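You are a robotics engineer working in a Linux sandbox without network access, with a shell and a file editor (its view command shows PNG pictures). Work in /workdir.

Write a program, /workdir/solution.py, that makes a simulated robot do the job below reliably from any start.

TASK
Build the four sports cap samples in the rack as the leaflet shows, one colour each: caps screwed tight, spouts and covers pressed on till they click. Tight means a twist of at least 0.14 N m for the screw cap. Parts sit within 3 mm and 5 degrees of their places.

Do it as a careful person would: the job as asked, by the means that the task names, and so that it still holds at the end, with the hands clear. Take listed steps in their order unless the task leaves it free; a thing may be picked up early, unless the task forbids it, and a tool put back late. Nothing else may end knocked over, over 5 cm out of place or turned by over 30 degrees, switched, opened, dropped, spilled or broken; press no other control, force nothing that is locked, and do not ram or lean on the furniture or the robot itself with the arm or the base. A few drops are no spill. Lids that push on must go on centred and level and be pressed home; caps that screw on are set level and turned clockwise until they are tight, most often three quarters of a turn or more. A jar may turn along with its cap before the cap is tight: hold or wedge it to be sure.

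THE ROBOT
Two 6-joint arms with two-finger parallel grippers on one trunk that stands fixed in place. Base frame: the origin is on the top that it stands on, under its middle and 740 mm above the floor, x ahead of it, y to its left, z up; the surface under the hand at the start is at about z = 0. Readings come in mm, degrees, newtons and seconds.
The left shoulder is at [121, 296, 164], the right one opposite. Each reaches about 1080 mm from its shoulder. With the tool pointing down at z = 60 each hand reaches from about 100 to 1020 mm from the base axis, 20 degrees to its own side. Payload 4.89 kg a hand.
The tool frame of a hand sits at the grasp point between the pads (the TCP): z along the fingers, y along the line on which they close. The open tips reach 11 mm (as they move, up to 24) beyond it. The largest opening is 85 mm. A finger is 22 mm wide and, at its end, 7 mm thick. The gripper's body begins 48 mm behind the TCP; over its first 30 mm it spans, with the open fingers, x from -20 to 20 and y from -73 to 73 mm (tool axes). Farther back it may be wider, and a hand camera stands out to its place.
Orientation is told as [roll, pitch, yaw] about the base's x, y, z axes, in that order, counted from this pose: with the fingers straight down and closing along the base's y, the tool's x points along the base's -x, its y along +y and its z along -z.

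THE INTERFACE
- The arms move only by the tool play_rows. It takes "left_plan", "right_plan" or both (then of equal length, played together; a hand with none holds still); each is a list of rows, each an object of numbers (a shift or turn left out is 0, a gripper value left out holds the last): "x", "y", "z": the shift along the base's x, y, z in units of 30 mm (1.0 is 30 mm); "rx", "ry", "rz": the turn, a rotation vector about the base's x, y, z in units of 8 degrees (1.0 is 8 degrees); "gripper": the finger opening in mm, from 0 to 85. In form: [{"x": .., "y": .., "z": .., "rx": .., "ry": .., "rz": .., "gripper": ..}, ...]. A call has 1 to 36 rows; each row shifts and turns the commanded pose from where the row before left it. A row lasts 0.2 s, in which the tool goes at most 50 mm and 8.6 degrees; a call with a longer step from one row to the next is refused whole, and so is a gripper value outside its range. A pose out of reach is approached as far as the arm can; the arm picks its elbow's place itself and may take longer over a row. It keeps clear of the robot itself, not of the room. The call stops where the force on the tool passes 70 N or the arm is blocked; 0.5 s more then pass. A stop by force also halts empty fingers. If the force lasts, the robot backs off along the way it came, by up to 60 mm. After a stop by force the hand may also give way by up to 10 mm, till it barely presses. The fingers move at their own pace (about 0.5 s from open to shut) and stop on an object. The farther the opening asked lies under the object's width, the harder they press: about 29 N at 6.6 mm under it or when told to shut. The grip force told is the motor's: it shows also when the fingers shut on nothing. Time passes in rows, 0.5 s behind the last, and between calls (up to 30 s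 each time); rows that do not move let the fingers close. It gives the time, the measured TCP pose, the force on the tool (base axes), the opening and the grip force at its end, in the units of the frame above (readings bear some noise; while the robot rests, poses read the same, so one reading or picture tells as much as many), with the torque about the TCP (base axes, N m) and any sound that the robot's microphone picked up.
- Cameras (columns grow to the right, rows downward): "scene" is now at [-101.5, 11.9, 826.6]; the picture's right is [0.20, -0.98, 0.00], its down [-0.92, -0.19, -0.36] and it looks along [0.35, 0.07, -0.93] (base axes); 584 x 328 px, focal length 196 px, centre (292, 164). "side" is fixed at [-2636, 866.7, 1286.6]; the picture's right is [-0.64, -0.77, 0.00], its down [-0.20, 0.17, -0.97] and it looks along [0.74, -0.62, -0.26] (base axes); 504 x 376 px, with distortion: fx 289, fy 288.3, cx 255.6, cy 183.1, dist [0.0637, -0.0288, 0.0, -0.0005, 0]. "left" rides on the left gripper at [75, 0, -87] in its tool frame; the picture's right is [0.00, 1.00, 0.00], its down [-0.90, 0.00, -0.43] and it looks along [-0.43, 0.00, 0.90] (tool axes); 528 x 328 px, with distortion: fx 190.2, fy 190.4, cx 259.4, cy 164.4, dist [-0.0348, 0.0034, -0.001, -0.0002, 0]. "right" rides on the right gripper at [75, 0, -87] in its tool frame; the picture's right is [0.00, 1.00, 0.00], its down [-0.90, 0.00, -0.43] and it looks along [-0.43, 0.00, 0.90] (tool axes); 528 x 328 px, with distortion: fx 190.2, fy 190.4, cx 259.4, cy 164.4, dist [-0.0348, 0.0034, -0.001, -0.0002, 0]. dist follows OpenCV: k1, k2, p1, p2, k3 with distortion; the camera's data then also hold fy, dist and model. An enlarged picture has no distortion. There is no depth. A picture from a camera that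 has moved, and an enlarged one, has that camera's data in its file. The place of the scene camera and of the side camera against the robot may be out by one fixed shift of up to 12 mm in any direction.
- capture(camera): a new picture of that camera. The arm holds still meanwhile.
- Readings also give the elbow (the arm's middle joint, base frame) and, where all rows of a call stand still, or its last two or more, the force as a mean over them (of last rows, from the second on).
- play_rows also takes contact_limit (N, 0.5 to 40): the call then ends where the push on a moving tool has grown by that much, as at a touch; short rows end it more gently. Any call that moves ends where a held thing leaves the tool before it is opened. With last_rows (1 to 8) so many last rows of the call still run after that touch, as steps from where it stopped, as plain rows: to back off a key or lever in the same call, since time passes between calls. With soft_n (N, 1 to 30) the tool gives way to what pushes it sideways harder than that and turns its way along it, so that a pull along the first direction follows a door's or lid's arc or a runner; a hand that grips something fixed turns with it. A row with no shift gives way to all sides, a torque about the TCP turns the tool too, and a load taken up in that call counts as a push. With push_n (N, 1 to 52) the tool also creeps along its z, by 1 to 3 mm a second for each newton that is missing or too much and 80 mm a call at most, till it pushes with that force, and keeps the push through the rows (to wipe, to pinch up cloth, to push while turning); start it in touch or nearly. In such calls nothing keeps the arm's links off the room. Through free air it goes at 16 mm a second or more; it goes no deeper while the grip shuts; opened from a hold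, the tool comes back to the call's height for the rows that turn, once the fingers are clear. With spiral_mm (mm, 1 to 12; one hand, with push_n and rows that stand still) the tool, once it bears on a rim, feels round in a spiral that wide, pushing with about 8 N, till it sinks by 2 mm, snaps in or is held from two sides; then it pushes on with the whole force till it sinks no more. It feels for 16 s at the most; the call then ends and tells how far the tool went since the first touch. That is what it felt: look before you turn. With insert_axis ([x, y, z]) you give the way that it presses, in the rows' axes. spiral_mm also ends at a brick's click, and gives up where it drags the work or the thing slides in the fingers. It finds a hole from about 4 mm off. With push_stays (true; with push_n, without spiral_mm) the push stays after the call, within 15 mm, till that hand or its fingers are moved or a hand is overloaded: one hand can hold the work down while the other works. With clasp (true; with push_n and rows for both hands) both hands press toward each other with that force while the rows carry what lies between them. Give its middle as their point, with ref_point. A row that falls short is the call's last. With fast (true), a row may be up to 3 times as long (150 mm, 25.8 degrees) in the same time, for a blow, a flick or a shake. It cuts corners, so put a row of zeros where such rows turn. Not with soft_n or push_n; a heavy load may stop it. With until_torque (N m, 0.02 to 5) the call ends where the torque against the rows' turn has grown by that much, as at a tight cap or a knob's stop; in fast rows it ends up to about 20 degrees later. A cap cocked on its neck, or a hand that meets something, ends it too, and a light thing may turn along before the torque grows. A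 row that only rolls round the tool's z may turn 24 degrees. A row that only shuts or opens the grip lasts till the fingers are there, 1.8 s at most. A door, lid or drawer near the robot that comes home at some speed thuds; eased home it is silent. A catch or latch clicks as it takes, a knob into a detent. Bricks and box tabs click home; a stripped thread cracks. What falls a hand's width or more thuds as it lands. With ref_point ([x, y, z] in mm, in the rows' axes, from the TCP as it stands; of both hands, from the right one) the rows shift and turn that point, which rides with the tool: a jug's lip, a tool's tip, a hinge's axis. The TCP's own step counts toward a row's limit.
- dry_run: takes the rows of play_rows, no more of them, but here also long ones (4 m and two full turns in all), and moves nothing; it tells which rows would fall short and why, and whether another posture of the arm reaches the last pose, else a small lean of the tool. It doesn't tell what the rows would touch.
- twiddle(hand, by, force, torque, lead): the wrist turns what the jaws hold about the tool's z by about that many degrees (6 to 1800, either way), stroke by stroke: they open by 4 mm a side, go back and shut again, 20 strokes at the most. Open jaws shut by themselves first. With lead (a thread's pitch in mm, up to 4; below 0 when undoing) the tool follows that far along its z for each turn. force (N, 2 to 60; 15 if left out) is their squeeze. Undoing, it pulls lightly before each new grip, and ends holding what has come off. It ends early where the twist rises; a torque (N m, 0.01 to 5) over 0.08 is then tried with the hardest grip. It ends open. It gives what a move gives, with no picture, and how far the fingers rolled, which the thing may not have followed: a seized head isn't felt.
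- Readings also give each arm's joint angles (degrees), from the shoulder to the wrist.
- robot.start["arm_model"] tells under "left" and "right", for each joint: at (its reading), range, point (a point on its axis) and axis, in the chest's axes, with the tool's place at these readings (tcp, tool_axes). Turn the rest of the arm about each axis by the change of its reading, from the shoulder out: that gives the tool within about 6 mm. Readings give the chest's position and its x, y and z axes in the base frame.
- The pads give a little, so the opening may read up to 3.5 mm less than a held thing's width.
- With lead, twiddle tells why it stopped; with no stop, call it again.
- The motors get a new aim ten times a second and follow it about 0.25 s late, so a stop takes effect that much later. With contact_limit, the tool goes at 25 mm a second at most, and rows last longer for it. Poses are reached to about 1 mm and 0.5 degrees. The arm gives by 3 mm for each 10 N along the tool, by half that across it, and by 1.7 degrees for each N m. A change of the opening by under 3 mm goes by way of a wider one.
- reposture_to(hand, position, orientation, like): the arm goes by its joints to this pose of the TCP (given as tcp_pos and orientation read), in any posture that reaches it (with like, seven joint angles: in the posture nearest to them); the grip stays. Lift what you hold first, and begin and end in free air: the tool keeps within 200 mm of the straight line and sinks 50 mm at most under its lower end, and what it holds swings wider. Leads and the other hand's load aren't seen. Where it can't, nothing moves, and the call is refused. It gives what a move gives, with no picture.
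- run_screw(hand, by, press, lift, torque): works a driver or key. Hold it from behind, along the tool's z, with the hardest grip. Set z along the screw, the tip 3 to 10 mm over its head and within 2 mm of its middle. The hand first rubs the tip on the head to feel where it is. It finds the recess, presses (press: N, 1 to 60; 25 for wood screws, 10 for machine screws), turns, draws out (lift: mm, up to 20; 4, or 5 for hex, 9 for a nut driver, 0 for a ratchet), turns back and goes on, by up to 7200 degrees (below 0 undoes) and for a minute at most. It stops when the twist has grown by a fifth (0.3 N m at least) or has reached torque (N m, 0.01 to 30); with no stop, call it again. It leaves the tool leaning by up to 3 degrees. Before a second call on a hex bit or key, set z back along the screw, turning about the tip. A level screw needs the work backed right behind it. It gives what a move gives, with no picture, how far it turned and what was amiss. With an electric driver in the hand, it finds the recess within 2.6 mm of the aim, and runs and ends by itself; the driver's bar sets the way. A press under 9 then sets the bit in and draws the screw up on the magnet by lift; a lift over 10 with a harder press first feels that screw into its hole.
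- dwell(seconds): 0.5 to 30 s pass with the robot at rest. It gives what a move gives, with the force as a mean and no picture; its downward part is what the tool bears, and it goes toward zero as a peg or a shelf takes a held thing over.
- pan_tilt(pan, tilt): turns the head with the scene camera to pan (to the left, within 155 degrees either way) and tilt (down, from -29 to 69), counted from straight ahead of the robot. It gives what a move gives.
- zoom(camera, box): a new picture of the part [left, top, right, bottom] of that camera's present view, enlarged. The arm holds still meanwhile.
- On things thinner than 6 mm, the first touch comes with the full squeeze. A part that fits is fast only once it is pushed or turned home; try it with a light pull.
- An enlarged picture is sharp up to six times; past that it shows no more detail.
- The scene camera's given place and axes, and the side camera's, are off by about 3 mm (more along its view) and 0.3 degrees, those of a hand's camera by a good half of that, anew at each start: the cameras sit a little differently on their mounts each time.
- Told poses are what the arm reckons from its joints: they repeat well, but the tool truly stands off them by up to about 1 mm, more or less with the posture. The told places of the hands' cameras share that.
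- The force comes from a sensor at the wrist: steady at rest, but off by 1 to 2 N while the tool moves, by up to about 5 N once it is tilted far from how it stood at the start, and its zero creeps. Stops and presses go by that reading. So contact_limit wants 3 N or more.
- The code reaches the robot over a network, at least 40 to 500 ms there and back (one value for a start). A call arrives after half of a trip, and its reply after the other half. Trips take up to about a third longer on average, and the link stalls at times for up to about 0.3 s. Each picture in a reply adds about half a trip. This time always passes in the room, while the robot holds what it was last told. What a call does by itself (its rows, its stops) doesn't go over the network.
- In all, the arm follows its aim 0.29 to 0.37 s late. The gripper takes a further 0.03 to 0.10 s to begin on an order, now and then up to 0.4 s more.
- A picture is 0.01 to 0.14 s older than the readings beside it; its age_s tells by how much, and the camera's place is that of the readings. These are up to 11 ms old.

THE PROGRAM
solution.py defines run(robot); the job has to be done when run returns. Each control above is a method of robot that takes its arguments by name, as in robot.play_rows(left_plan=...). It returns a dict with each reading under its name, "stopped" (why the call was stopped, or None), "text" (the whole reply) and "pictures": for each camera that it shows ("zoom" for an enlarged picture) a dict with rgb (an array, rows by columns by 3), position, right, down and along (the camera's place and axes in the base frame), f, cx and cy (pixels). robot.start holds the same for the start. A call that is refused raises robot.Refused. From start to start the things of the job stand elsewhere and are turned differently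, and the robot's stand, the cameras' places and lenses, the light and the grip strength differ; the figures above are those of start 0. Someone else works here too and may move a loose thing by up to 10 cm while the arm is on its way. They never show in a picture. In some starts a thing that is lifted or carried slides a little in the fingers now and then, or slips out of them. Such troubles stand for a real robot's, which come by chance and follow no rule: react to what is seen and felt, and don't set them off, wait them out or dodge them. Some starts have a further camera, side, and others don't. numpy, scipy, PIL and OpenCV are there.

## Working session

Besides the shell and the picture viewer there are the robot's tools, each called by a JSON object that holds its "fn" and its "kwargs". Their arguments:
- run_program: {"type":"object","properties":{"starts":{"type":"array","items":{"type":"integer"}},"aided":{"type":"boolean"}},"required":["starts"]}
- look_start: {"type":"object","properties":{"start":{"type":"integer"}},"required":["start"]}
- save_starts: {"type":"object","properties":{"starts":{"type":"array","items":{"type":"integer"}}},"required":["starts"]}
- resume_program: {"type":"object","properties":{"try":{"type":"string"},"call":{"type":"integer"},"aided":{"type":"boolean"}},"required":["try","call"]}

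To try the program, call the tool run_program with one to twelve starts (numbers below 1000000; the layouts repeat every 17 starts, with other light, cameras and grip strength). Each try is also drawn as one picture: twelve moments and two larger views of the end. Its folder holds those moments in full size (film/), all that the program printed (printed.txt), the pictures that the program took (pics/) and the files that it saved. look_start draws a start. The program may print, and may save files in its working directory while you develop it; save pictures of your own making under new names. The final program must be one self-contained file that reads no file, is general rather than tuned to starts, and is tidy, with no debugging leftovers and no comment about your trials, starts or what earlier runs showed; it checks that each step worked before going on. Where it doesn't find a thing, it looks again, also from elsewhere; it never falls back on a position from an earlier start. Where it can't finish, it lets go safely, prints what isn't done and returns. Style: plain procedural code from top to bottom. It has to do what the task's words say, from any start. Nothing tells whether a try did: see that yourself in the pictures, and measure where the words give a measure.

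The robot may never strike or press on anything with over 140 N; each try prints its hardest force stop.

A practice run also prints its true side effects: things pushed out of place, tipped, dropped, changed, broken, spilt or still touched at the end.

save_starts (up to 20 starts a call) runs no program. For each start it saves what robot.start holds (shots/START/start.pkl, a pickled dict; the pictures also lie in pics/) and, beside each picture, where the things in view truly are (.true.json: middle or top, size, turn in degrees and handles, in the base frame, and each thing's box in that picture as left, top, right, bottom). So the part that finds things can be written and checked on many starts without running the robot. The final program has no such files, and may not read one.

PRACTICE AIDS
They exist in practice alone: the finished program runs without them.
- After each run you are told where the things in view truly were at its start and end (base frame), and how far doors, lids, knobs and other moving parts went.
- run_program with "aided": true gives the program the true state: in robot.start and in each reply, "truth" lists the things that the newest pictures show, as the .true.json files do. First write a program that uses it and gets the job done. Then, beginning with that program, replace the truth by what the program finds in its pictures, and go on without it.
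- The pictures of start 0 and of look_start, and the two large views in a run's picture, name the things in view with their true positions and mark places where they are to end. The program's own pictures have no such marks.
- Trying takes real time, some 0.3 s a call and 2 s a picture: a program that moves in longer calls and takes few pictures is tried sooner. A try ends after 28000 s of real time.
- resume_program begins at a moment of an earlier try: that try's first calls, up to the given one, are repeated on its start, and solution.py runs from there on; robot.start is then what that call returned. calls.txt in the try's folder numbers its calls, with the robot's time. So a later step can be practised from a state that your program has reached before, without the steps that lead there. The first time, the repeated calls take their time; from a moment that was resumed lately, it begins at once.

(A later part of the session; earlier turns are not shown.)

View /workdir/pics/m.png

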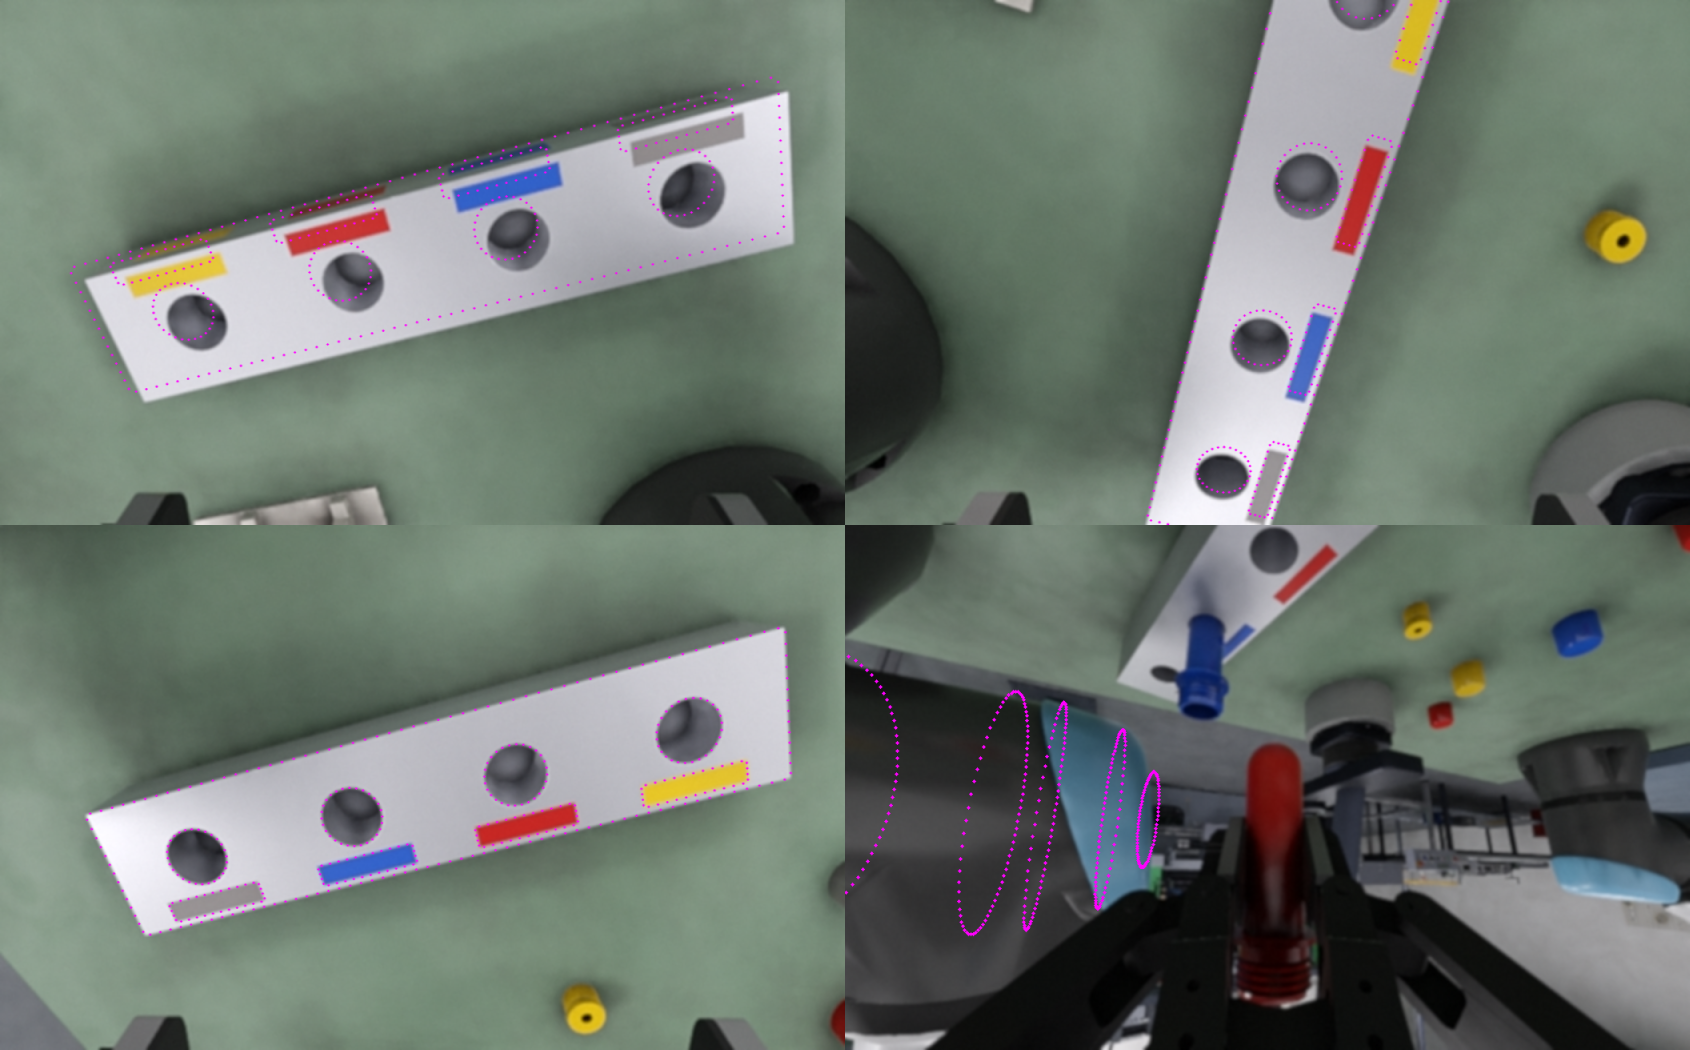

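```bash
cd /workdir && wc -l src/*.py && cat src/00_head.py src/10_arm.py
```

```text
   71 src/00_head.py
  183 src/10_arm.py
  201 src/20_motion.py
  199 src/30_picture.py
  105 src/35_world.py
  212 src/40_find.py
  168 src/45_look.py
  169 src/50_carry.py
  346 src/60_build.py
 1654 total
"""Build the four sports cap samples in the rack: preforms, then screw caps, spouts and dust covers.

Everything is found with the hand cameras. Lengths are in mm, angles in degrees, in the robot's base frame.
"""
import cv2
import numpy as np
from scipy import ndimage
from scipy.spatial.transform import Rotation

# The robot. Capsules are (end, end, radius), boxes are (centre, axes, half size).
UP = np.array([0.0, 0.0, 1.0])
FINGERS_DOWN = np.diag([-1.0, 1.0, -1.0])
HANDS = ("right", "left")
ARM_BASE = np.array([60.0, -420.0, 164.0])
MIRROR = {"right": np.ones(3), "left": np.array([1.0, -1.0, 1.0])}
CLOCKWISE = {"right": 1, "left": -1}
JOINT_LOW = np.array([-170.0, -95, 2, -66, -170, -175])
JOINT_HIGH = np.array([170.0, 112, 164, 273, 170, 175])
JOINT_SWEEP = np.array([1, 1, 1, 0.6, 0.6, 0.3])
WRIST_BEND = 12
ARM_MARGIN = 35
PARKED = np.array([[-155.0, -15, 68, 53, 90, 0], [155.0, -15, 68, 53, 90, 0]])
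MAST = [((0, 0, 0), (0, 0, 50), 55), ((-100, 0, 110), (40, 0, 110), 35),
        ((0, 0, 120), (-150, 0, 740), 25), ((-130, 0, 740), (-110, 0, 840), 60)]
BENCH = (np.array([330.0, 0, 0]), np.eye(3), np.array([430.0, 640, 10]))
WALL = (np.array([1250.0, 0, 0]), np.eye(3), np.array([500.0, 3000, 3000]))

# Hand places (x, y, yaw) from which the cameras see the whole bench past the arms, and a second set.
SURVEYS = ([("right", 400, -400, -90), ("right", 500, 150, 0), ("right", 150, 50, 0), ("right", 300, 150, 90),
            ("left", 300, -250, -90), ("left", 350, 450, 90)],
           [("left", 400, 350, 90), ("left", 150, -100, 0), ("right", 300, 300, 120), ("right", 300, -100, 90),
            ("right", 500, -150, 0), ("right", 350, -500, -90)])
SURVEY_HEIGHT = 400
SURVEY_BOX = (115, 0, 405, 180)
TRAVEL_FLOOR = 135

# The parts as (height, radius) outlines of solids of revolution, and the circles that show as edges on them.
KINDS = ("preform", "cap", "spout", "cover")
PROFILE = {"preform": [(0, 0), (0.9, 4.3), (3.3, 8), (7, 10.4), (11.3, 11.25), (74, 11.25), (74, 16.5),
                       (76, 16.5), (76, 12.5), (79, 12.5), (80, 13.6), (90, 13.6), (93, 12.3)],
           "cap": [(0, 16.75), (17.8, 16.75), (19, 15.65), (19, 6), (33, 6), (34, 5.1)],
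           "spout": [(0, 8.8), (10, 8.8), (10, 8), (12, 8), (12, 9.5), (17.4, 9.5), (18, 9.05)],
           "cover": [(0, 14), (21.5, 13), (24, 11.5)]}
RIMS = {"preform": [(74, 16.5), (76, 16.5), (93, 12.3), (93, 10.7)],
        "cap": [(0, 16.75), (0, 14.2), (19, 15.65), (34, 5.1), (34, 3.85)],
        "spout": [(0, 8.8), (0, 6.2), (18, 9.05), (18, 2.75)],
        "cover": [(0, 14), (0, 12.8), (24, 11.5)]}
SEAT = {"preform": 8.0, "cap": 85.0, "spout": 104.0, "cover": 104.0}
GRIP_HEIGHT = {"preform": 41.5, "cap": 12.0, "spout": 10.0, "cover": 13.0}
GRIP_WIDTH = {"preform": 23.0, "cap": 33.5, "spout": 19.0, "cover": 27.5}
PITCH = 3.0
TIGHT = 0.17

# The rack, the cradle in which the preforms lie, and the leaflet. PIVOT is the height about which a sample rocks.
PIVOT = 31.0
RACK_SIZE = np.array([270.0, 56.0, 42.0])
HOLES = (-99.0, -33.0, 33.0, 99.0)
HOLE_RADIUS = 12.0
TAG_SIZE = np.array([40.0, 9.0, 42.0])
TAG_SIDE = -21.0
CRADLE_SIZE = np.array([200.0, 100.0, 4.0])
CRADLE_HEIGHT = 24.0
SLOTS = (-75.0, -25.0, 25.0, 75.0)
LEAFLET_SIZE = np.array([100.0, 420.0, 300.0])
LEAFLET_LEAN = 27

# Colours as log red and log blue over green, counted from the bench's own colour.
SHADES = {"bench": (0, 0), "grey": (0.1, 0.085), "blue": (-0.08, 0.5), "red": (0.6, 0.13), "yellow": (0.22, -0.4)}
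COLOURS = tuple(SHADES)[1:]

state = {}
# ---------------------------------------------------------------- arm geometry

def rot(axis, degrees):
    return Rotation.from_rotvec(np.radians(degrees) * unit(axis)).as_matrix()


def unit(v):
    v = np.asarray(v, float)
    return v / np.maximum(np.linalg.norm(v, axis=-1, keepdims=True), 1e-9)


def heading(degrees):
    return np.array([np.cos(np.radians(degrees)), np.sin(np.radians(degrees)), 0.0])


def azimuth(v):
    return float(np.degrees(np.arctan2(v[1], v[0])))


def tool_axes(yaw, tilt=0.0):
    """Fingers down, then leaned by tilt toward the heading yaw."""
    return rot(UP, yaw) @ rot([0, 1, 0], -tilt) @ FINGERS_DOWN


def forward(hand, joints):
    """Joint centres and tool pose for rows of six joint angles. The left arm mirrors the right one."""
    a = np.radians(np.atleast_2d(joints)).T
    u = np.stack([np.cos(a[0]), np.sin(a[0]), 0 * a[0]], 1)
    v = np.cross(UP, u)

    def in_plane(angle):
        return np.sin(angle)[:, None] * u + np.cos(angle)[:, None] * UP

    pitch = a[1] + a[2] - a[3] + np.pi / 2
    f = {"base": ARM_BASE + 0 * u, "v": v, "w": in_plane(pitch)}
    f["shoulder"] = f["base"] + 138 * v
    f["elbow_out"] = f["shoulder"] + 425 * in_plane(a[1])
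    f["elbow"] = f["elbow_out"] - 131 * v
    f["wrist1"] = f["elbow"] + 392 * in_plane(a[1] + a[2])
    f["wrist2"] = f["wrist1"] + 127 * v
    f["wrist3"] = f["wrist2"] + 100 * f["w"]
    f["z"] = in_plane(pitch + np.pi / 2) * np.sin(a[4])[:, None] + v * np.cos(a[4])[:, None]
    f["x"] = -f["w"] * np.cos(a[5])[:, None] - np.cross(f["z"], f["w"]) * np.sin(a[5])[:, None]
    f["tcp"] = f["wrist3"] + 242 * f["z"]
    f = {name: value * MIRROR[hand] for name, value in f.items()}
    f["axes"] = np.stack([f["x"], np.cross(f["z"], f["x"]), f["z"]], 2)
    return f


def inverse(hand, tcp, axes, wrist):
    """Joint angles for tool poses, with the wrist bent to one side (+1) or the other (-1); nan if out of reach."""
    axes = np.reshape(axes, (-1, 3, 3))
    centre = np.atleast_2d(tcp) * MIRROR[hand] - 242 * axes[:, :, 2] * MIRROR[hand] - ARM_BASE
    z = axes[:, :, 2] * MIRROR[hand] + 0 * centre
    x = axes[:, :, 0] * MIRROR[hand] + 0 * centre
    with np.errstate(invalid="ignore", divide="ignore"):
        pan = np.arctan2(centre[:, 1], centre[:, 0]) - np.arcsin(134 / np.hypot(centre[:, 0], centre[:, 1]))
        u = np.stack([np.cos(pan), np.sin(pan), 0 * pan], 1)
        v = np.cross(UP, u)
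        bend = wrist * np.arccos(np.clip((z * v).sum(1), -1, 1))
        w = np.cross((z - v * np.cos(bend)[:, None]) / np.sin(bend)[:, None], v)
        out, high = ((centre - 100 * w) * u).sum(1), (centre - 100 * w)[:, 2]
        elbow = np.arccos((out ** 2 + high ** 2 - 425 ** 2 - 392 ** 2) / (2 * 425 * 392))
        lift = np.arctan2(out, high) - np.arctan2(392 * np.sin(elbow), 425 + 392 * np.cos(elbow))
        pitch = lift + elbow + np.pi / 2 - np.arctan2((w * u).sum(1), w[:, 2])
        roll = np.arctan2(-(np.cross(z, w) * x).sum(1), -(w * x).sum(1))
        bend[np.abs(bend) < np.radians(WRIST_BEND + 1)] = np.nan
        middle = (JOINT_LOW + JOINT_HIGH) / 2
        return (np.degrees(np.stack([pan, lift, elbow, pitch, bend, roll], 1)) - middle + 180) % 360 - 180 + middle


def finger_reach(opening):
    """How far the finger tips stand beyond the TCP."""
    return 24.3 - 13 * (min(max(opening, 0), 85) / 85) ** 2.6


def hand_capsules(opening):
    """The gripper as (end, end, radius) in tool axes."""
    y, z = opening / 2, finger_reach(opening)
    knuckle = -63 - 0.3 * opening
    parts = [((0, -24, -85), (0, 24, -85), 22), ((0, 0, -68), (0, 0, -68), 21),
             ((81, 0, -100), (81, 0, -100), 19), ((45, 0, -118), (62, 0, -110), 9),
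             ((-42, 0, -97), (-42, 0, -108), 19)]
    for side in (-1, 1):
        parts.append(((0, side * (y + 25), z - 48), (0, side * 62, knuckle), 11))
        parts.append(((0, side * (y + 12), z - 44), (0, side * (y + 12), z - 44), 13))
        for x in (-1, 1):
            parts.append(((5 * x, side * (y + 6), z - 6), (5 * x, side * (y + 6), z - 36), 6.5))
            parts.append(((12 * x, side * (y + 8), z - 58), (12 * x, side * 14, -78), 7))
    return parts


def link_capsules(f):
    """The arm's links as (end, end, radius), from the column to the gripper's body."""
    return [(f["base"] - 140 * UP, f["base"] + 20 * UP, 62),
            (f["shoulder"] - 100 * f["v"], f["shoulder"] + 20 * f["v"], 60),
            (0.9 * f["shoulder"] + 0.1 * f["elbow_out"], f["elbow_out"], 50),
            (f["elbow"] + 10 * f["v"], f["elbow"] + 140 * f["v"], 57),
            (f["elbow"], f["wrist1"], 40),
            (f["wrist1"] - 20 * f["v"], f["wrist1"] + 120 * f["v"], 40),
            (f["wrist2"] - 10 * f["w"], f["wrist2"] + 110 * f["w"], 40),
            (f["wrist3"] - 20 * f["z"], f["tcp"] - 178 * f["z"], 40),
            (f["tcp"] - 160 * f["z"], f["tcp"] - 118 * f["z"], 40)]


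def arm_capsules(hand, joints, opening):
    """Links and gripper of one arm in one posture, in the base frame."""
    f = forward(hand, joints)
    tcp, axes = f["tcp"][0], f["axes"][0]
    return ([(a[0], b[0], r) for a, b, r in link_capsules(f)]
            + [(tcp + axes @ a, tcp + axes @ b, r) for a, b, r in hand_capsules(opening)])


def beads(capsules):
    """Capsules as strings of spheres: centres, radii and the capsule that each one belongs to."""
    centres, radii, owner = [], [], []
    for i, (a, b, r) in enumerate(capsules):
        a, b = np.asarray(a, float), np.asarray(b, float)
        length = np.nanmax(np.r_[np.linalg.norm(np.atleast_2d(b - a), axis=1), 0])
        for t in np.linspace(0, 1, int(np.ceil(length / (1.1 * r))) + 1):
            centres.append(a + t * (b - a))
            radii.append(r)
            owner.append(i)
    return np.stack(centres, -2), np.array(radii, float), np.array(owner)


def capsule_gaps(points, capsules):
    """Distance from each point to each capsule's surface."""
    a, b, r = (np.array(column, np.float32) for column in zip(*capsules))
    p = points.reshape(-1, 3).astype(np.float32)
    d = b - a
    dd = (d * d).sum(1) + 1e-6
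    along = p @ d.T - (a * d).sum(1)
    t = np.clip(along / dd, 0, 1)
    square = (p * p).sum(1)[:, None] - 2 * (p @ a.T) + (a * a).sum(1) - t * (2 * along - t * dd)
    return (np.sqrt(np.maximum(square, 0)) - r).reshape(points.shape[:-1] + (len(r),))


def box_gap(points, box):
    centre, axes, half = box
    d = np.abs((points - centre) @ axes) - half
    return np.linalg.norm(np.maximum(d, 0), axis=-1) + np.minimum(d.max(-1), 0)


def clearance(hand, joints, opening, scene, load=()):
    """The least room, in mm, that the arm and its load have in each posture; below 0 it may not stand there."""
    joints = np.atleast_2d(joints)
    room = np.full(len(joints), -99.0)
    with np.errstate(invalid="ignore"):
        valid = ((joints > JOINT_LOW + 3) & (joints < JOINT_HIGH - 3)).all(1)
    for first in range(0, valid.sum(), 150):
        rows = np.flatnonzero(valid)[first:first + 150]
        f = forward(hand, joints[rows])
        links = link_capsules(f)
        link_centres, link_radii, link_owner = beads(links[1:])
        local, hand_radii, _ = beads(hand_capsules(opening) + list(load))
        centres = np.concatenate([link_centres, f["tcp"][:, None] + local @ f["axes"].transpose(0, 2, 1)], 1)
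        radii = np.r_[link_radii, hand_radii]
        owner = np.r_[link_owner + 1, np.full(len(hand_radii), len(links))]
        is_link = owner < len(links) - 1

        gap = centres[..., 2] - scene["floor"] * (owner >= 4)
        gap = np.minimum(gap, capsule_gaps(centres, scene["capsules"]).min(-1))
        for box in scene["boxes"]:
            gap = np.minimum(gap, box_gap(centres, box))
        # The shoulder's place is known best, so it may pass closer than the other links.
        gap = np.where(owner == 1, 4 * (gap - radii), gap - radii - 6 * is_link)
        if scene["arm"]:
            other = capsule_gaps(centres, scene["arm"])
            gap = np.minimum(gap, other[..., :len(links) - 1].min(-1) - radii - ARM_MARGIN)
            gap = np.minimum(gap, other[..., len(links) - 1:].min(-1) - radii - ARM_MARGIN * is_link)

        # The controller refuses postures that bring the wrist or the hand near the arm's own shoulder.
        outer = owner >= 5
        own = np.full((len(rows), outer.sum()), 999.0)
        for a, b, r in links[:3]:
            d = (b - a)[:, None]
            rel = centres[:, outer] - a[:, None]
            t = np.clip((rel * d).sum(2) / (d * d).sum(2), 0, 1)
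            own = np.minimum(own, np.linalg.norm(rel - t[..., None] * d, axis=2) - r)
        own = (own - radii[outer] - np.where(is_link[outer], 43, 36)).min(1)
        room[rows] = np.where(own < 0, np.minimum(own, gap.min(1)), np.minimum(gap.min(1), 16 + 2 * own))
    return room
```

```bash
cd /workdir && cat src/20_motion.py src/30_picture.py src/35_world.py
```

```text
# ---------------------------------------------------------------- moving the arms

class Trouble(Exception):
    """A step did not go as planned."""


def order(name, **arguments):
    """Call the robot and keep its newest readings."""
    try:
        reply = getattr(state["robot"], name)(**arguments)
    except state["robot"].Refused as refusal:
        raise Trouble(str(refusal))
    if "left_tcp_pos" in reply:
        state["readings"] = reply
    return reply


def reading(hand, name):
    return np.array(state["readings"][f"{hand}_{name}"], float)


def joints_of(hand):
    return np.delete(reading(hand, "joint angles"), 2)


def opening_of(hand):
    return float(reading(hand, "opening"))


def pose_of(hand):
    turn = Rotation.from_euler("xyz", reading(hand, "orientation"), degrees=True).as_matrix()
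    return reading(hand, "tcp_pos"), turn @ FINGERS_DOWN


def aim_of(hand):
    """The commanded pose, from which the next row starts."""
    return state["aim"].get(hand) or pose_of(hand)


def other(hand):
    return "left" if hand == "right" else "right"


def turn_between(axes_from, axes_to):
    return np.degrees(Rotation.from_matrix(axes_to @ axes_from.T).as_rotvec())


def follow(hand, poses, grip=None, **options):
    """Play one row for each pose. Gives the reason why the arm stopped early, or None."""
    rows, last = [], aim_of(hand)
    for pose in poses:
        step = np.r_[(pose[0] - last[0]) / 30, turn_between(last[1], pose[1]) / 8]
        rows.append(dict(zip(("x", "y", "z", "rx", "ry", "rz"), map(float, step))))
        last = pose
    if grip is not None:
        rows[0]["gripper"] = float(grip)
    for first in range(0, len(rows), 36):
        reply = order("play_rows", **{f"{hand}_plan": rows[first:first + 36]}, **options)
        state["sounds"] += str(reply.get("heard", ""))
        stop = reply["stopped"] or next((key for key in reply if "out of reach" in key), None)
        if stop:
            state["aim"][hand] = None
            return stop
    state["aim"][hand] = None if "push_n" in options else last
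    return None


def line(start, tcp, axes, step=30.0, turn=7.0):
    """Evenly spaced poses along a straight move."""
    shift, twist = tcp - start[0], turn_between(start[1], axes)
    count = max(1, int(np.ceil(max(np.linalg.norm(shift) / step, np.linalg.norm(twist) / turn))))
    return [(start[0] + shift * t, Rotation.from_rotvec(twist * t, degrees=True).as_matrix() @ start[1])
            for t in np.arange(1, count + 1) / count]


def slide(hand, tcp, axes=None, step=30.0, rest=0, **options):
    """A straight move, then some rows at rest. Gives the reason why the arm stopped early, or None."""
    start = aim_of(hand)
    poses = line(start, np.asarray(tcp, float), start[1] if axes is None else axes, step)
    return follow(hand, poses + poses[-1:] * rest, **options)


def must(stop):
    if stop:
        raise Trouble(stop)


def settle_at(hand, tcp, axes):
    """Go to a nearby pose and trim away what the joints' friction leaves over."""
    must(slide(hand, tcp, axes, step=10, rest=2))
    for _ in range(2):
        at, turned = pose_of(hand)
        if np.linalg.norm((tcp - at)[:2]) < 0.5:
            break
        aim = aim_of(hand)
        twist = Rotation.from_rotvec(0.5 * turn_between(turned, axes), degrees=True).as_matrix()
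        must(slide(hand, aim[0] + 0.7 * (tcp - at), twist @ aim[1], rest=2))


def set_grip(hand, opening):
    order("play_rows", **{f"{hand}_plan": [{"gripper": float(opening)}]})
    return opening_of(hand)


def between(a, b, step=2.5):
    count = max(1, int(np.ceil(np.abs((b - a) * JOINT_SWEEP).max() / step)))
    return a + (b - a) * (np.arange(1, count + 1) / count)[:, None]


def find_path(hand, start, goal, opening, scene, load):
    """Corners of a clear joint path: two random trees grown toward each other, then pulled straight."""
    ends = np.array([start, goal])
    room_at_ends = clearance(hand, ends, opening, scene, load)
    crossing = start[4] * goal[4] < 0

    def free_part(a, b):
        points = between(a, b)
        from_ends = np.linalg.norm((points[:, None] - ends) * JOINT_SWEEP, axis=2)
        need = np.minimum((room_at_ends - 2 + 0.4 * from_ends).min(1), 12)
        good = clearance(hand, points, opening, scene, load) >= need
        if not crossing:
            good &= np.abs(points[:, 4]) > min(WRIST_BEND, abs(start[4]) - 1)
        return points[:len(points) if good.all() else int(np.argmin(good))], good.all()

    def is_free(a, b):
        return free_part(a, b)[1]

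    def grow(tree, target):
        nodes, parents = tree
        near = int(np.argmin(np.linalg.norm((np.array(nodes) - target) * JOINT_SWEEP, axis=1)))
        points, arrived = free_part(nodes[near], target)
        for point in list(points[:-1][::-6][::-1]) + [target] * int(arrived):
            nodes.append(point)
            parents.append(near)
            near = len(nodes) - 1
        return arrived

    def branch(tree):
        path, i = [], len(tree[0]) - 1
        while i >= 0:
            path.append(tree[0][i])
            i = tree[1][i]
        return path

    if is_free(start, goal):
        return [start, goal]
    random = np.random.default_rng(1)
    trees = [([start], [-1]), ([goal], [-1])]
    for attempt in range(2500):
        mine, theirs = trees[attempt % 2], trees[1 - attempt % 2]
        around = start + (goal - start) * random.uniform() if attempt % 4 < 2 else random.choice(mine[0])
        target = around + random.normal(size=6) * min(12 + attempt / 12, 45)
        target[1:3] -= random.uniform(0, 25, 2)
        size = len(mine[0])
        grow(mine, np.clip(target, JOINT_LOW + 5, JOINT_HIGH - 5))
        if len(mine[0]) > size and grow(theirs, mine[0][-1]):
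            break
    else:
        raise Trouble(f"no clear way for the {hand} arm")
    path = branch(trees[0])[::-1] + branch(trees[1])[1:]
    corners, i = [start], 0
    while i < len(path) - 1:
        i = next((j for j in range(len(path) - 1, i + 1, -1) if is_free(path[i], path[j])), i + 1)
        corners.append(path[i])
    return corners


def travel(hand, goal, grip=None):
    """Move an arm to a posture along a clear path."""
    start = joints_of(hand)
    if np.linalg.norm(aim_of(hand)[0] - pose_of(hand)[0]) > 1.5:
        state["aim"][hand] = None
    opening = opening_of(hand) if grip is None else max(grip, opening_of(hand))
    corners = find_path(hand, start, goal, opening, scene_for(hand, state["floor"]), load_of(hand))
    points = []
    for a, b in zip(corners, corners[1:]):
        f = forward(hand, between(a, b, 1.0))
        shift = np.linalg.norm(np.diff(f["tcp"], axis=0), axis=1).max(initial=0)
        twist = np.linalg.norm(np.diff(f["axes"], axis=0), axis=(1, 2)).max(initial=0) * 40.6
        count = int(np.ceil(len(f["tcp"]) * max(shift / 44, twist / 8, 0.11)))
        points += [a + (b - a) * t for t in np.arange(1, count + 1) / count] + [b]
    poses = []
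    for i, point in enumerate(points):
        f = forward(hand, point)
        pose = f["tcp"][0], f["axes"][0]
        before = points[i - 1] if i else start
        if start[4] * goal[4] < 0 and (min(abs(point[4]), abs(before[4])) < WRIST_BEND - 3):
            # Rows cannot steer the wrist through its stretched posture; the joints are moved directly there.
            if poses:
                must(follow(hand, poses, grip))
                poses = []
            if abs(point[4]) >= WRIST_BEND - 3:
                angles = Rotation.from_matrix(pose[1] @ FINGERS_DOWN).as_euler("xyz", degrees=True)
                state["aim"][hand] = None
                must(order("reposture_to", hand=hand, position=pose[0].tolist(), orientation=angles.tolist(),
                           like=np.insert(point, 2, 0.0).tolist())["stopped"])
        else:
            poses += line(poses[-1] if poses else aim_of(hand), *pose, step=48, turn=8.5)
    must(follow(hand, poses + poses[-1:], grip))
    if np.abs(joints_of(hand) - goal).max() > 6:
        raise Trouble(f"the {hand} arm is not in the planned posture")
# ---------------------------------------------------------------- pictures and edge fitting

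def camera_at(tcp, axes, mount):
    """Place and axes (right, down, along) of a hand camera; mount holds its place and turn in tool axes."""
    return tcp + axes @ mount[:3], axes @ Rotation.from_rotvec(mount[3:], degrees=True).as_matrix()


def prepare(hand, reply):
    """A picture with its camera, a colour label for each pixel and the image gradients."""
    rgb = np.asarray(reply["rgb"], np.float32)
    picture = {"hand": hand, "tool": pose_of(hand), "f": reply["f"], "size": np.array(rgb.shape[1::-1]),
               "centre": np.array([reply["cx"], reply["cy"]]) - 0.5}
    picture["eye"], picture["axes"] = camera_at(*picture["tool"], state["mount"][hand])
    robot = MAST + [part for h in HANDS for part in arm_capsules(h, joints_of(h), opening_of(h))]
    centres, radii, _ = beads(robot)
    apart = np.linalg.norm(centres - picture["eye"], axis=1) > radii + 22
    picture["robot"] = centres[apart], radii[apart]

    smooth = cv2.GaussianBlur(rgb, (0, 0), 0.9)
    logs = np.log(smooth + 12)
    chroma = logs[..., [0, 2]] - logs[..., [1]]
    greenish = (np.abs(chroma.sum(2) + 0.33) < 0.18) & (np.abs(chroma[..., 0] - chroma[..., 1]) < 0.45)
    chroma -= np.median(chroma[greenish], axis=0) if greenish.mean() > 0.02 else (-0.15, -0.14)
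    shades = np.array(list(SHADES.values()), np.float32)
    picture["label"] = ((chroma[:, :, None] - shades) ** 2).sum(3).argmin(2)
    picture["light"] = smooth.mean(2)

    scale = cv2.blur(picture["light"], (9, 9))[..., None] + 40
    gx, gy = (cv2.Sobel(smooth, cv2.CV_32F, *way) / 8 / scale for way in ((1, 0), (0, 1)))
    picture["slopes"] = np.dstack([(gx * gx).sum(2), 2 * (gx * gy).sum(2), (gy * gy).sum(2)])
    return picture


def project(picture, points):
    seen = (np.asarray(points, float) - picture["eye"]) @ picture["axes"]
    return picture["centre"] + picture["f"] * seen[..., :2] / np.maximum(seen[..., 2:], 1.0)


def at_height(picture, pixels, z):
    flat = (np.asarray(pixels, float) - picture["centre"]) / picture["f"]
    rays = flat @ picture["axes"][:, :2].T + picture["axes"][:, 2]
    return picture["eye"] + rays * (z - picture["eye"][2]) / rays[..., 2:]


def in_frame(picture, pixels, border=2):
    return ((pixels > border) & (pixels < picture["size"] - 1 - border)).all(-1)


def sample(image, pixels):
    """The image's values at the pixels nearest to these places."""
    index = np.clip(np.rint(pixels), 0, np.array(image.shape[1::-1]) - 1).astype(int)
    return image[index[..., 1], index[..., 0]]


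def hidden(eye, points, spheres):
    """Which points lie behind one of the spheres (centres, radii), seen from the eye."""
    rays = (points - eye).astype(np.float32)
    reach = np.linalg.norm(rays, axis=1, keepdims=True)
    centres = (spheres[0] - eye).astype(np.float32)
    along = (rays / reach) @ centres.T
    nearest = np.clip(along, 0, reach)
    return ((centres ** 2).sum(1) - nearest * (2 * along - nearest) < spheres[1] ** 2).any(1)


def frame_of(axis, toward):
    first = np.cross(np.cross(axis, toward), axis)
    first = unit(first if np.linalg.norm(first) > 1e-6 else np.cross(axis, [0.6, 0.8, 0.1]))
    return first, np.cross(axis, first)


def circle(centre, first, second, radius, count):
    """Points on a circle and its direction at each of them."""
    angles = np.linspace(0, 2 * np.pi, count, endpoint=False)[:, None]
    return (centre + radius * (np.cos(angles) * first + np.sin(angles) * second),
            np.cos(angles) * second - np.sin(angles) * first)


def stroke(a, b, count):
    return a + (b - a) * (np.arange(count)[:, None] + 0.5) / count, np.tile(unit(b - a), (count, 1))


def is_inside(kind, foot, axis, points, shrink=0.0):
    heights, radii = np.array(PROFILE[kind], float).T
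    height = (points - foot) @ axis
    radius = np.linalg.norm(points - foot - height[..., None] * axis, axis=-1)
    limit = np.interp(height, heights + 1e-3 * np.arange(len(heights)), radii, left=0, right=0)
    return (radius < limit - shrink) & (height < heights[-1] - shrink) & (height > shrink)


def part_edges(kind, foot, axis, eye):
    """A part's rims and side contours as points, directions and whether the part leaves them in sight."""
    first, second = frame_of(axis, eye - foot)
    pieces = [circle(foot + height * axis, first, second, radius, int(16 + 2.5 * radius))
              for height, radius in RIMS[kind]]
    real = [np.ones(len(points), bool) for points, _ in pieces]
    away, above = (eye - foot) @ first, (eye - foot) @ axis
    for (h0, r0), (h1, r1) in zip(PROFILE[kind], PROFILE[kind][1:]):
        for side in (-1, 1) if h1 > h0 else ():
            cosine = (r0 + (above - h0) * (r1 - r0) / (h1 - h0)) / max(away, 1e-3)
            turn = side * np.arccos(np.clip(cosine, -1, 1))
            out = np.cos(turn) * first + np.sin(turn) * second
            count = int(np.ceil(np.hypot(h1 - h0, r1 - r0) / 1.7))
            pieces.append(stroke(foot + h0 * axis + r0 * out, foot + h1 * axis + r1 * out, count))
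            real.append(np.full(count, abs(cosine) < 0.97))
    points, directions = (np.concatenate(column) for column in zip(*pieces))
    rays = points[:, None] + unit(eye - points)[:, None] * (1.2 * 1.4 ** np.arange(13))[:, None]
    return points, directions, np.concatenate(real) & ~is_inside(kind, foot, axis, rays, 0.1).any(1)


def on_rack(rack, x, y=0.0, z=0.0):
    """A point given in the rack's own axes; rack is (x, y, yaw)."""
    return np.array([rack[0], rack[1], z]) + x * heading(rack[2]) + y * heading(rack[2] + 90)


def joined(pieces):
    points, directions = (np.concatenate(column) for column in zip(*pieces))
    return points, directions, np.ones(len(points), bool)


def rectangle(place, x, y, size):
    corners = [on_rack(place, x + size[0] * a / 2, y + size[1] * b / 2, size[2])
               for a, b in ((-1, -1), (1, -1), (1, 1), (-1, 1), (-1, -1))]
    return [stroke(a, b, int(3 + size[i % 2] / 5)) for i, (a, b) in enumerate(zip(corners, corners[1:]))]


def outline_edges(place, size):
    return joined(rectangle(place, 0, 0, size))


def rack_edges(rack):
    """The outline of the rack's top, its holes and its tags."""
    pieces = rectangle(rack, 0, 0, RACK_SIZE)
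    for x in HOLES:
        pieces += rectangle(rack, x, TAG_SIDE, TAG_SIZE)
        pieces.append(circle(on_rack(rack, x, 0, RACK_SIZE[2]), heading(rack[2]), heading(rack[2] + 90), HOLE_RADIUS, 28))
    return joined(pieces)


def edge_strength(picture, pixels, normals):
    """How strongly the picture changes across edges with these normals."""
    weights = np.stack([normals[:, 0] ** 2, normals[:, 0] * normals[:, 1], normals[:, 1] ** 2], 1)
    grid = pixels.astype(np.float32)
    slopes = cv2.remap(picture["slopes"], grid[..., 0], grid[..., 1], cv2.INTER_LINEAR)
    return np.sqrt(np.maximum((slopes * weights).sum(2), 0))


def linearise(model, values, spread):
    """For each picture: the model's visible edge pixels, their normals and how they move with each value."""
    views = model(values)
    moved = [model(values + 0.01 * step) for step in np.diag(spread)]
    for i, (picture, points, directions, visible) in enumerate(views):
        pixels = project(picture, points)
        visible = visible & in_frame(picture, pixels, 4) & ~hidden(picture["eye"], points, picture["robot"])
        if visible.any():
            along = unit(project(picture, points + 0.1 * directions) - pixels)
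            shifts = np.stack([project(*view[i][:2]) - pixels for view in moved], 1) / 0.01
            yield picture, pixels[visible], along[visible] @ [[0, 1], [-1, 0]], shifts[visible]


def fit_edges(model, guess, spread, search=0):
    """Fit values so that the model's edges lie on those in the pictures.

    model(values) gives (picture, points, directions, visible) for each picture. The first `search` values
    are looked for all over their spread. Gives the values and the share of the edge points that were met.
    """
    guess, spread = np.array(guess, float), np.array(spread, float)
    values = guess.copy()
    if search:
        steps = np.linspace(-1, 1, {1: 61, 2: 45}.get(search, 17))
        trials = np.stack(np.meshgrid(*[steps] * search), -1).reshape(-1, search)
        votes = np.zeros(len(trials))
        for picture, pixels, normals, shifts in linearise(model, values, spread):
            strength = edge_strength(picture, pixels + np.einsum("tv,pvx->tpx", trials, shifts[:, :search]), normals)
            votes += (strength / (strength + 0.03)).sum(1)
        values[:search] += trials[np.argmax(votes)] * spread[:search]
    met = 0.0
    for window in (4.0, 3.0, 2.0, 1.5, 1.5):
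        offsets = np.linspace(-window - 1, window + 1, int(8 * window + 9))
        rows, errors, weights = [], [], []
        for picture, pixels, normals, shifts in linearise(model, values, spread):
            strength = edge_strength(picture, pixels + offsets[:, None, None] * normals, normals)
            strength = ndimage.gaussian_filter1d(strength, 1.6, axis=0, mode="nearest")
            peaks = (strength[1:-1] >= strength[:-2]) & (strength[1:-1] > strength[2:])
            best = 1 + np.argmax(peaks * strength[1:-1] * np.exp(-0.5 * (offsets[1:-1, None] / window) ** 2), 0)
            before, peak, after = (strength[best + k, np.arange(len(best))] for k in (-1, 0, 1))
            errors.append(offsets[best] + 0.125 * (after - before) / np.maximum(2 * peak - before - after, 1e-6))
            weights.append(peaks.any(0) * np.clip(peak / 0.012 - 0.5, 0, 1))
            rows.append(np.einsum("pvx,px->pv", shifts, normals))
        if sum(map(len, rows)) < 12:
            return guess, 0.0
        rows, errors, weights = np.concatenate(rows), np.concatenate(errors), np.concatenate(weights)
        step = np.zeros(len(values))
        for width in (1.5 * window, window, 0.7 * window):
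            trust = weights * np.maximum(1 - ((errors - rows @ step) / width) ** 2, 0) ** 2
            step = np.linalg.solve((rows.T * trust) @ rows + np.eye(len(values)),
                                   (rows.T * trust) @ errors + (guess - values) / spread)
        values += step * spread
        met = float(np.mean(weights * (np.abs(errors - rows @ step) < 0.9)))
    return values, met
# ---------------------------------------------------------------- what stands where

def length_of(kind):
    return PROFILE[kind][-1][0]


def radius_of(kind):
    return max(radius for _, radius in PROFILE[kind])


def part_capsules(kind, foot, axis):
    spans = {"preform": [(11.5, 75, 11.5), (76, 81, 17.5)], "cap": [(9.5, 9.5, 19), (22, 30, 7)],
             "spout": [(9, 9, 12.5)], "cover": [(12, 12, 17.5)]}
    return [(foot + low * axis, foot + high * axis, radius) for low, high, radius in spans[kind]]


def box_at(place, size):
    """The box of a thing that stands on the bench at place (x, y, yaw)."""
    return np.array([place[0], place[1], size[2] / 2]), rot(UP, place[2]), np.array(size) / 2


def hole_of(colour, z):
    return on_rack(state["rack"], state["holes"][colour], 0.0, z)


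def sample_capsules(skip=()):
    return [capsule for colour, kind in state["built"] if colour not in skip
            for capsule in part_capsules(kind, hole_of(colour, SEAT[kind]), UP)]


def load_of(hand):
    """The part in this hand as capsules in tool axes."""
    held = state["held"]
    return part_capsules(held["kind"], held["foot"], held["axis"]) if held and held["hand"] == hand else []


def held_pose():
    """Foot and axis of the held part in the base frame."""
    tcp, axes = pose_of(state["held"]["hand"])
    return tcp + axes @ state["held"]["foot"], axes @ state["held"]["axis"]


def scene_for(hand, floor, skip=(), parked=False):
    """All that an arm has to keep clear of, but for the boxes, samples and parts named in skip."""
    loose = [capsule for key, pose in state["loose"].items() if key not in skip
             for capsule in part_capsules(key[1], *pose)]
    return {"floor": floor, "capsules": MAST + loose + sample_capsules(skip),
            "boxes": [WALL] + [box for name, box in state["boxes"].items() if name not in skip],
            "arm": arm_capsules(other(hand), parking(other(hand)) if parked else joints_of(other(hand)), 85)}


def can_swing_to(hand, angles):
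    """Whether the shoulder can swing to these angles without passing through a sample."""
    pans = np.arange(-170.0, 171, 2)
    f = forward(hand, np.outer(pans, [1, 0, 0, 0, 0, 0]))
    blocked = pans[capsule_gaps(f["shoulder"] + 20 * f["v"], MAST + sample_capsules()).min(1) < 63.2]
    now = joints_of(hand)[0]
    return (angles > blocked[blocked < now].max(initial=-180)) & (angles < blocked[blocked > now].min(initial=180))


def parking(hand):
    return PARKED[int(joints_of(hand)[0] > 140 or not can_swing_to(hand, PARKED[0, 0]))]


def is_parked(hand):
    return np.abs(joints_of(hand) - parking(hand)).max() < 7


def go_to(hand, posture, grip=None):
    """Park the other arm, then move this one."""
    if not is_parked(other(hand)):
        travel(other(hand), parking(other(hand)))
    travel(hand, posture, None if load_of(hand) else grip)


def choose(hand, axes, stops, opening, skip=(), load=(), costs=0.0):
    """The best of several ways to visit a place, as (effort, its number, its first posture), or None.

    Each way has its tool axes and the places that the tool passes.
    """
    scene, now, best = scene_for(hand, -10, skip, parked=True), joints_of(hand), None
    for wrist in (1, -1):
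        joints = np.stack([inverse(hand, stop, axes, wrist) for stop in np.swapaxes(stops, 0, 1)], 1)
        room = clearance(hand, joints.reshape(-1, 6), opening, scene, load).reshape(len(axes), -1).min(1)
        smooth = np.abs(np.diff(joints, axis=1)).max((1, 2), initial=0) < 35
        effort = (costs + np.abs((joints[:, 0] - now) * JOINT_SWEEP).max(1) + 15 * np.maximum(14 - room, 0)
                  + 70 * (wrist < 0) + 50 * (wrist * now[4] < 0) + 3 * np.maximum(35 - np.abs(joints[:, 0, 4]), 0))
        effort = np.where(smooth & (room > 2) & can_swing_to(hand, joints[:, 0, 0]), effort, np.inf)
        i = int(np.argmin(effort))
        if effort[i] < (best[0] if best else np.inf):
            best = effort[i], i, joints[i, 0]
    return best


def hover_height(axes, load=()):
    """The height of the TCP at which the hand and its load clear all that stands on the bench."""
    centres, radii, _ = beads(hand_capsules(20) + list(load))
    return TRAVEL_FLOOR + 10 - (axes[..., 2, :] @ centres.T - radii).min(-1)


def raise_hand(hand):
    tcp, axes = aim_of(hand)
    height = hover_height(axes, load_of(hand))
    if tcp[2] < height - 2:
        must(slide(hand, [tcp[0], tcp[1], height]))
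```

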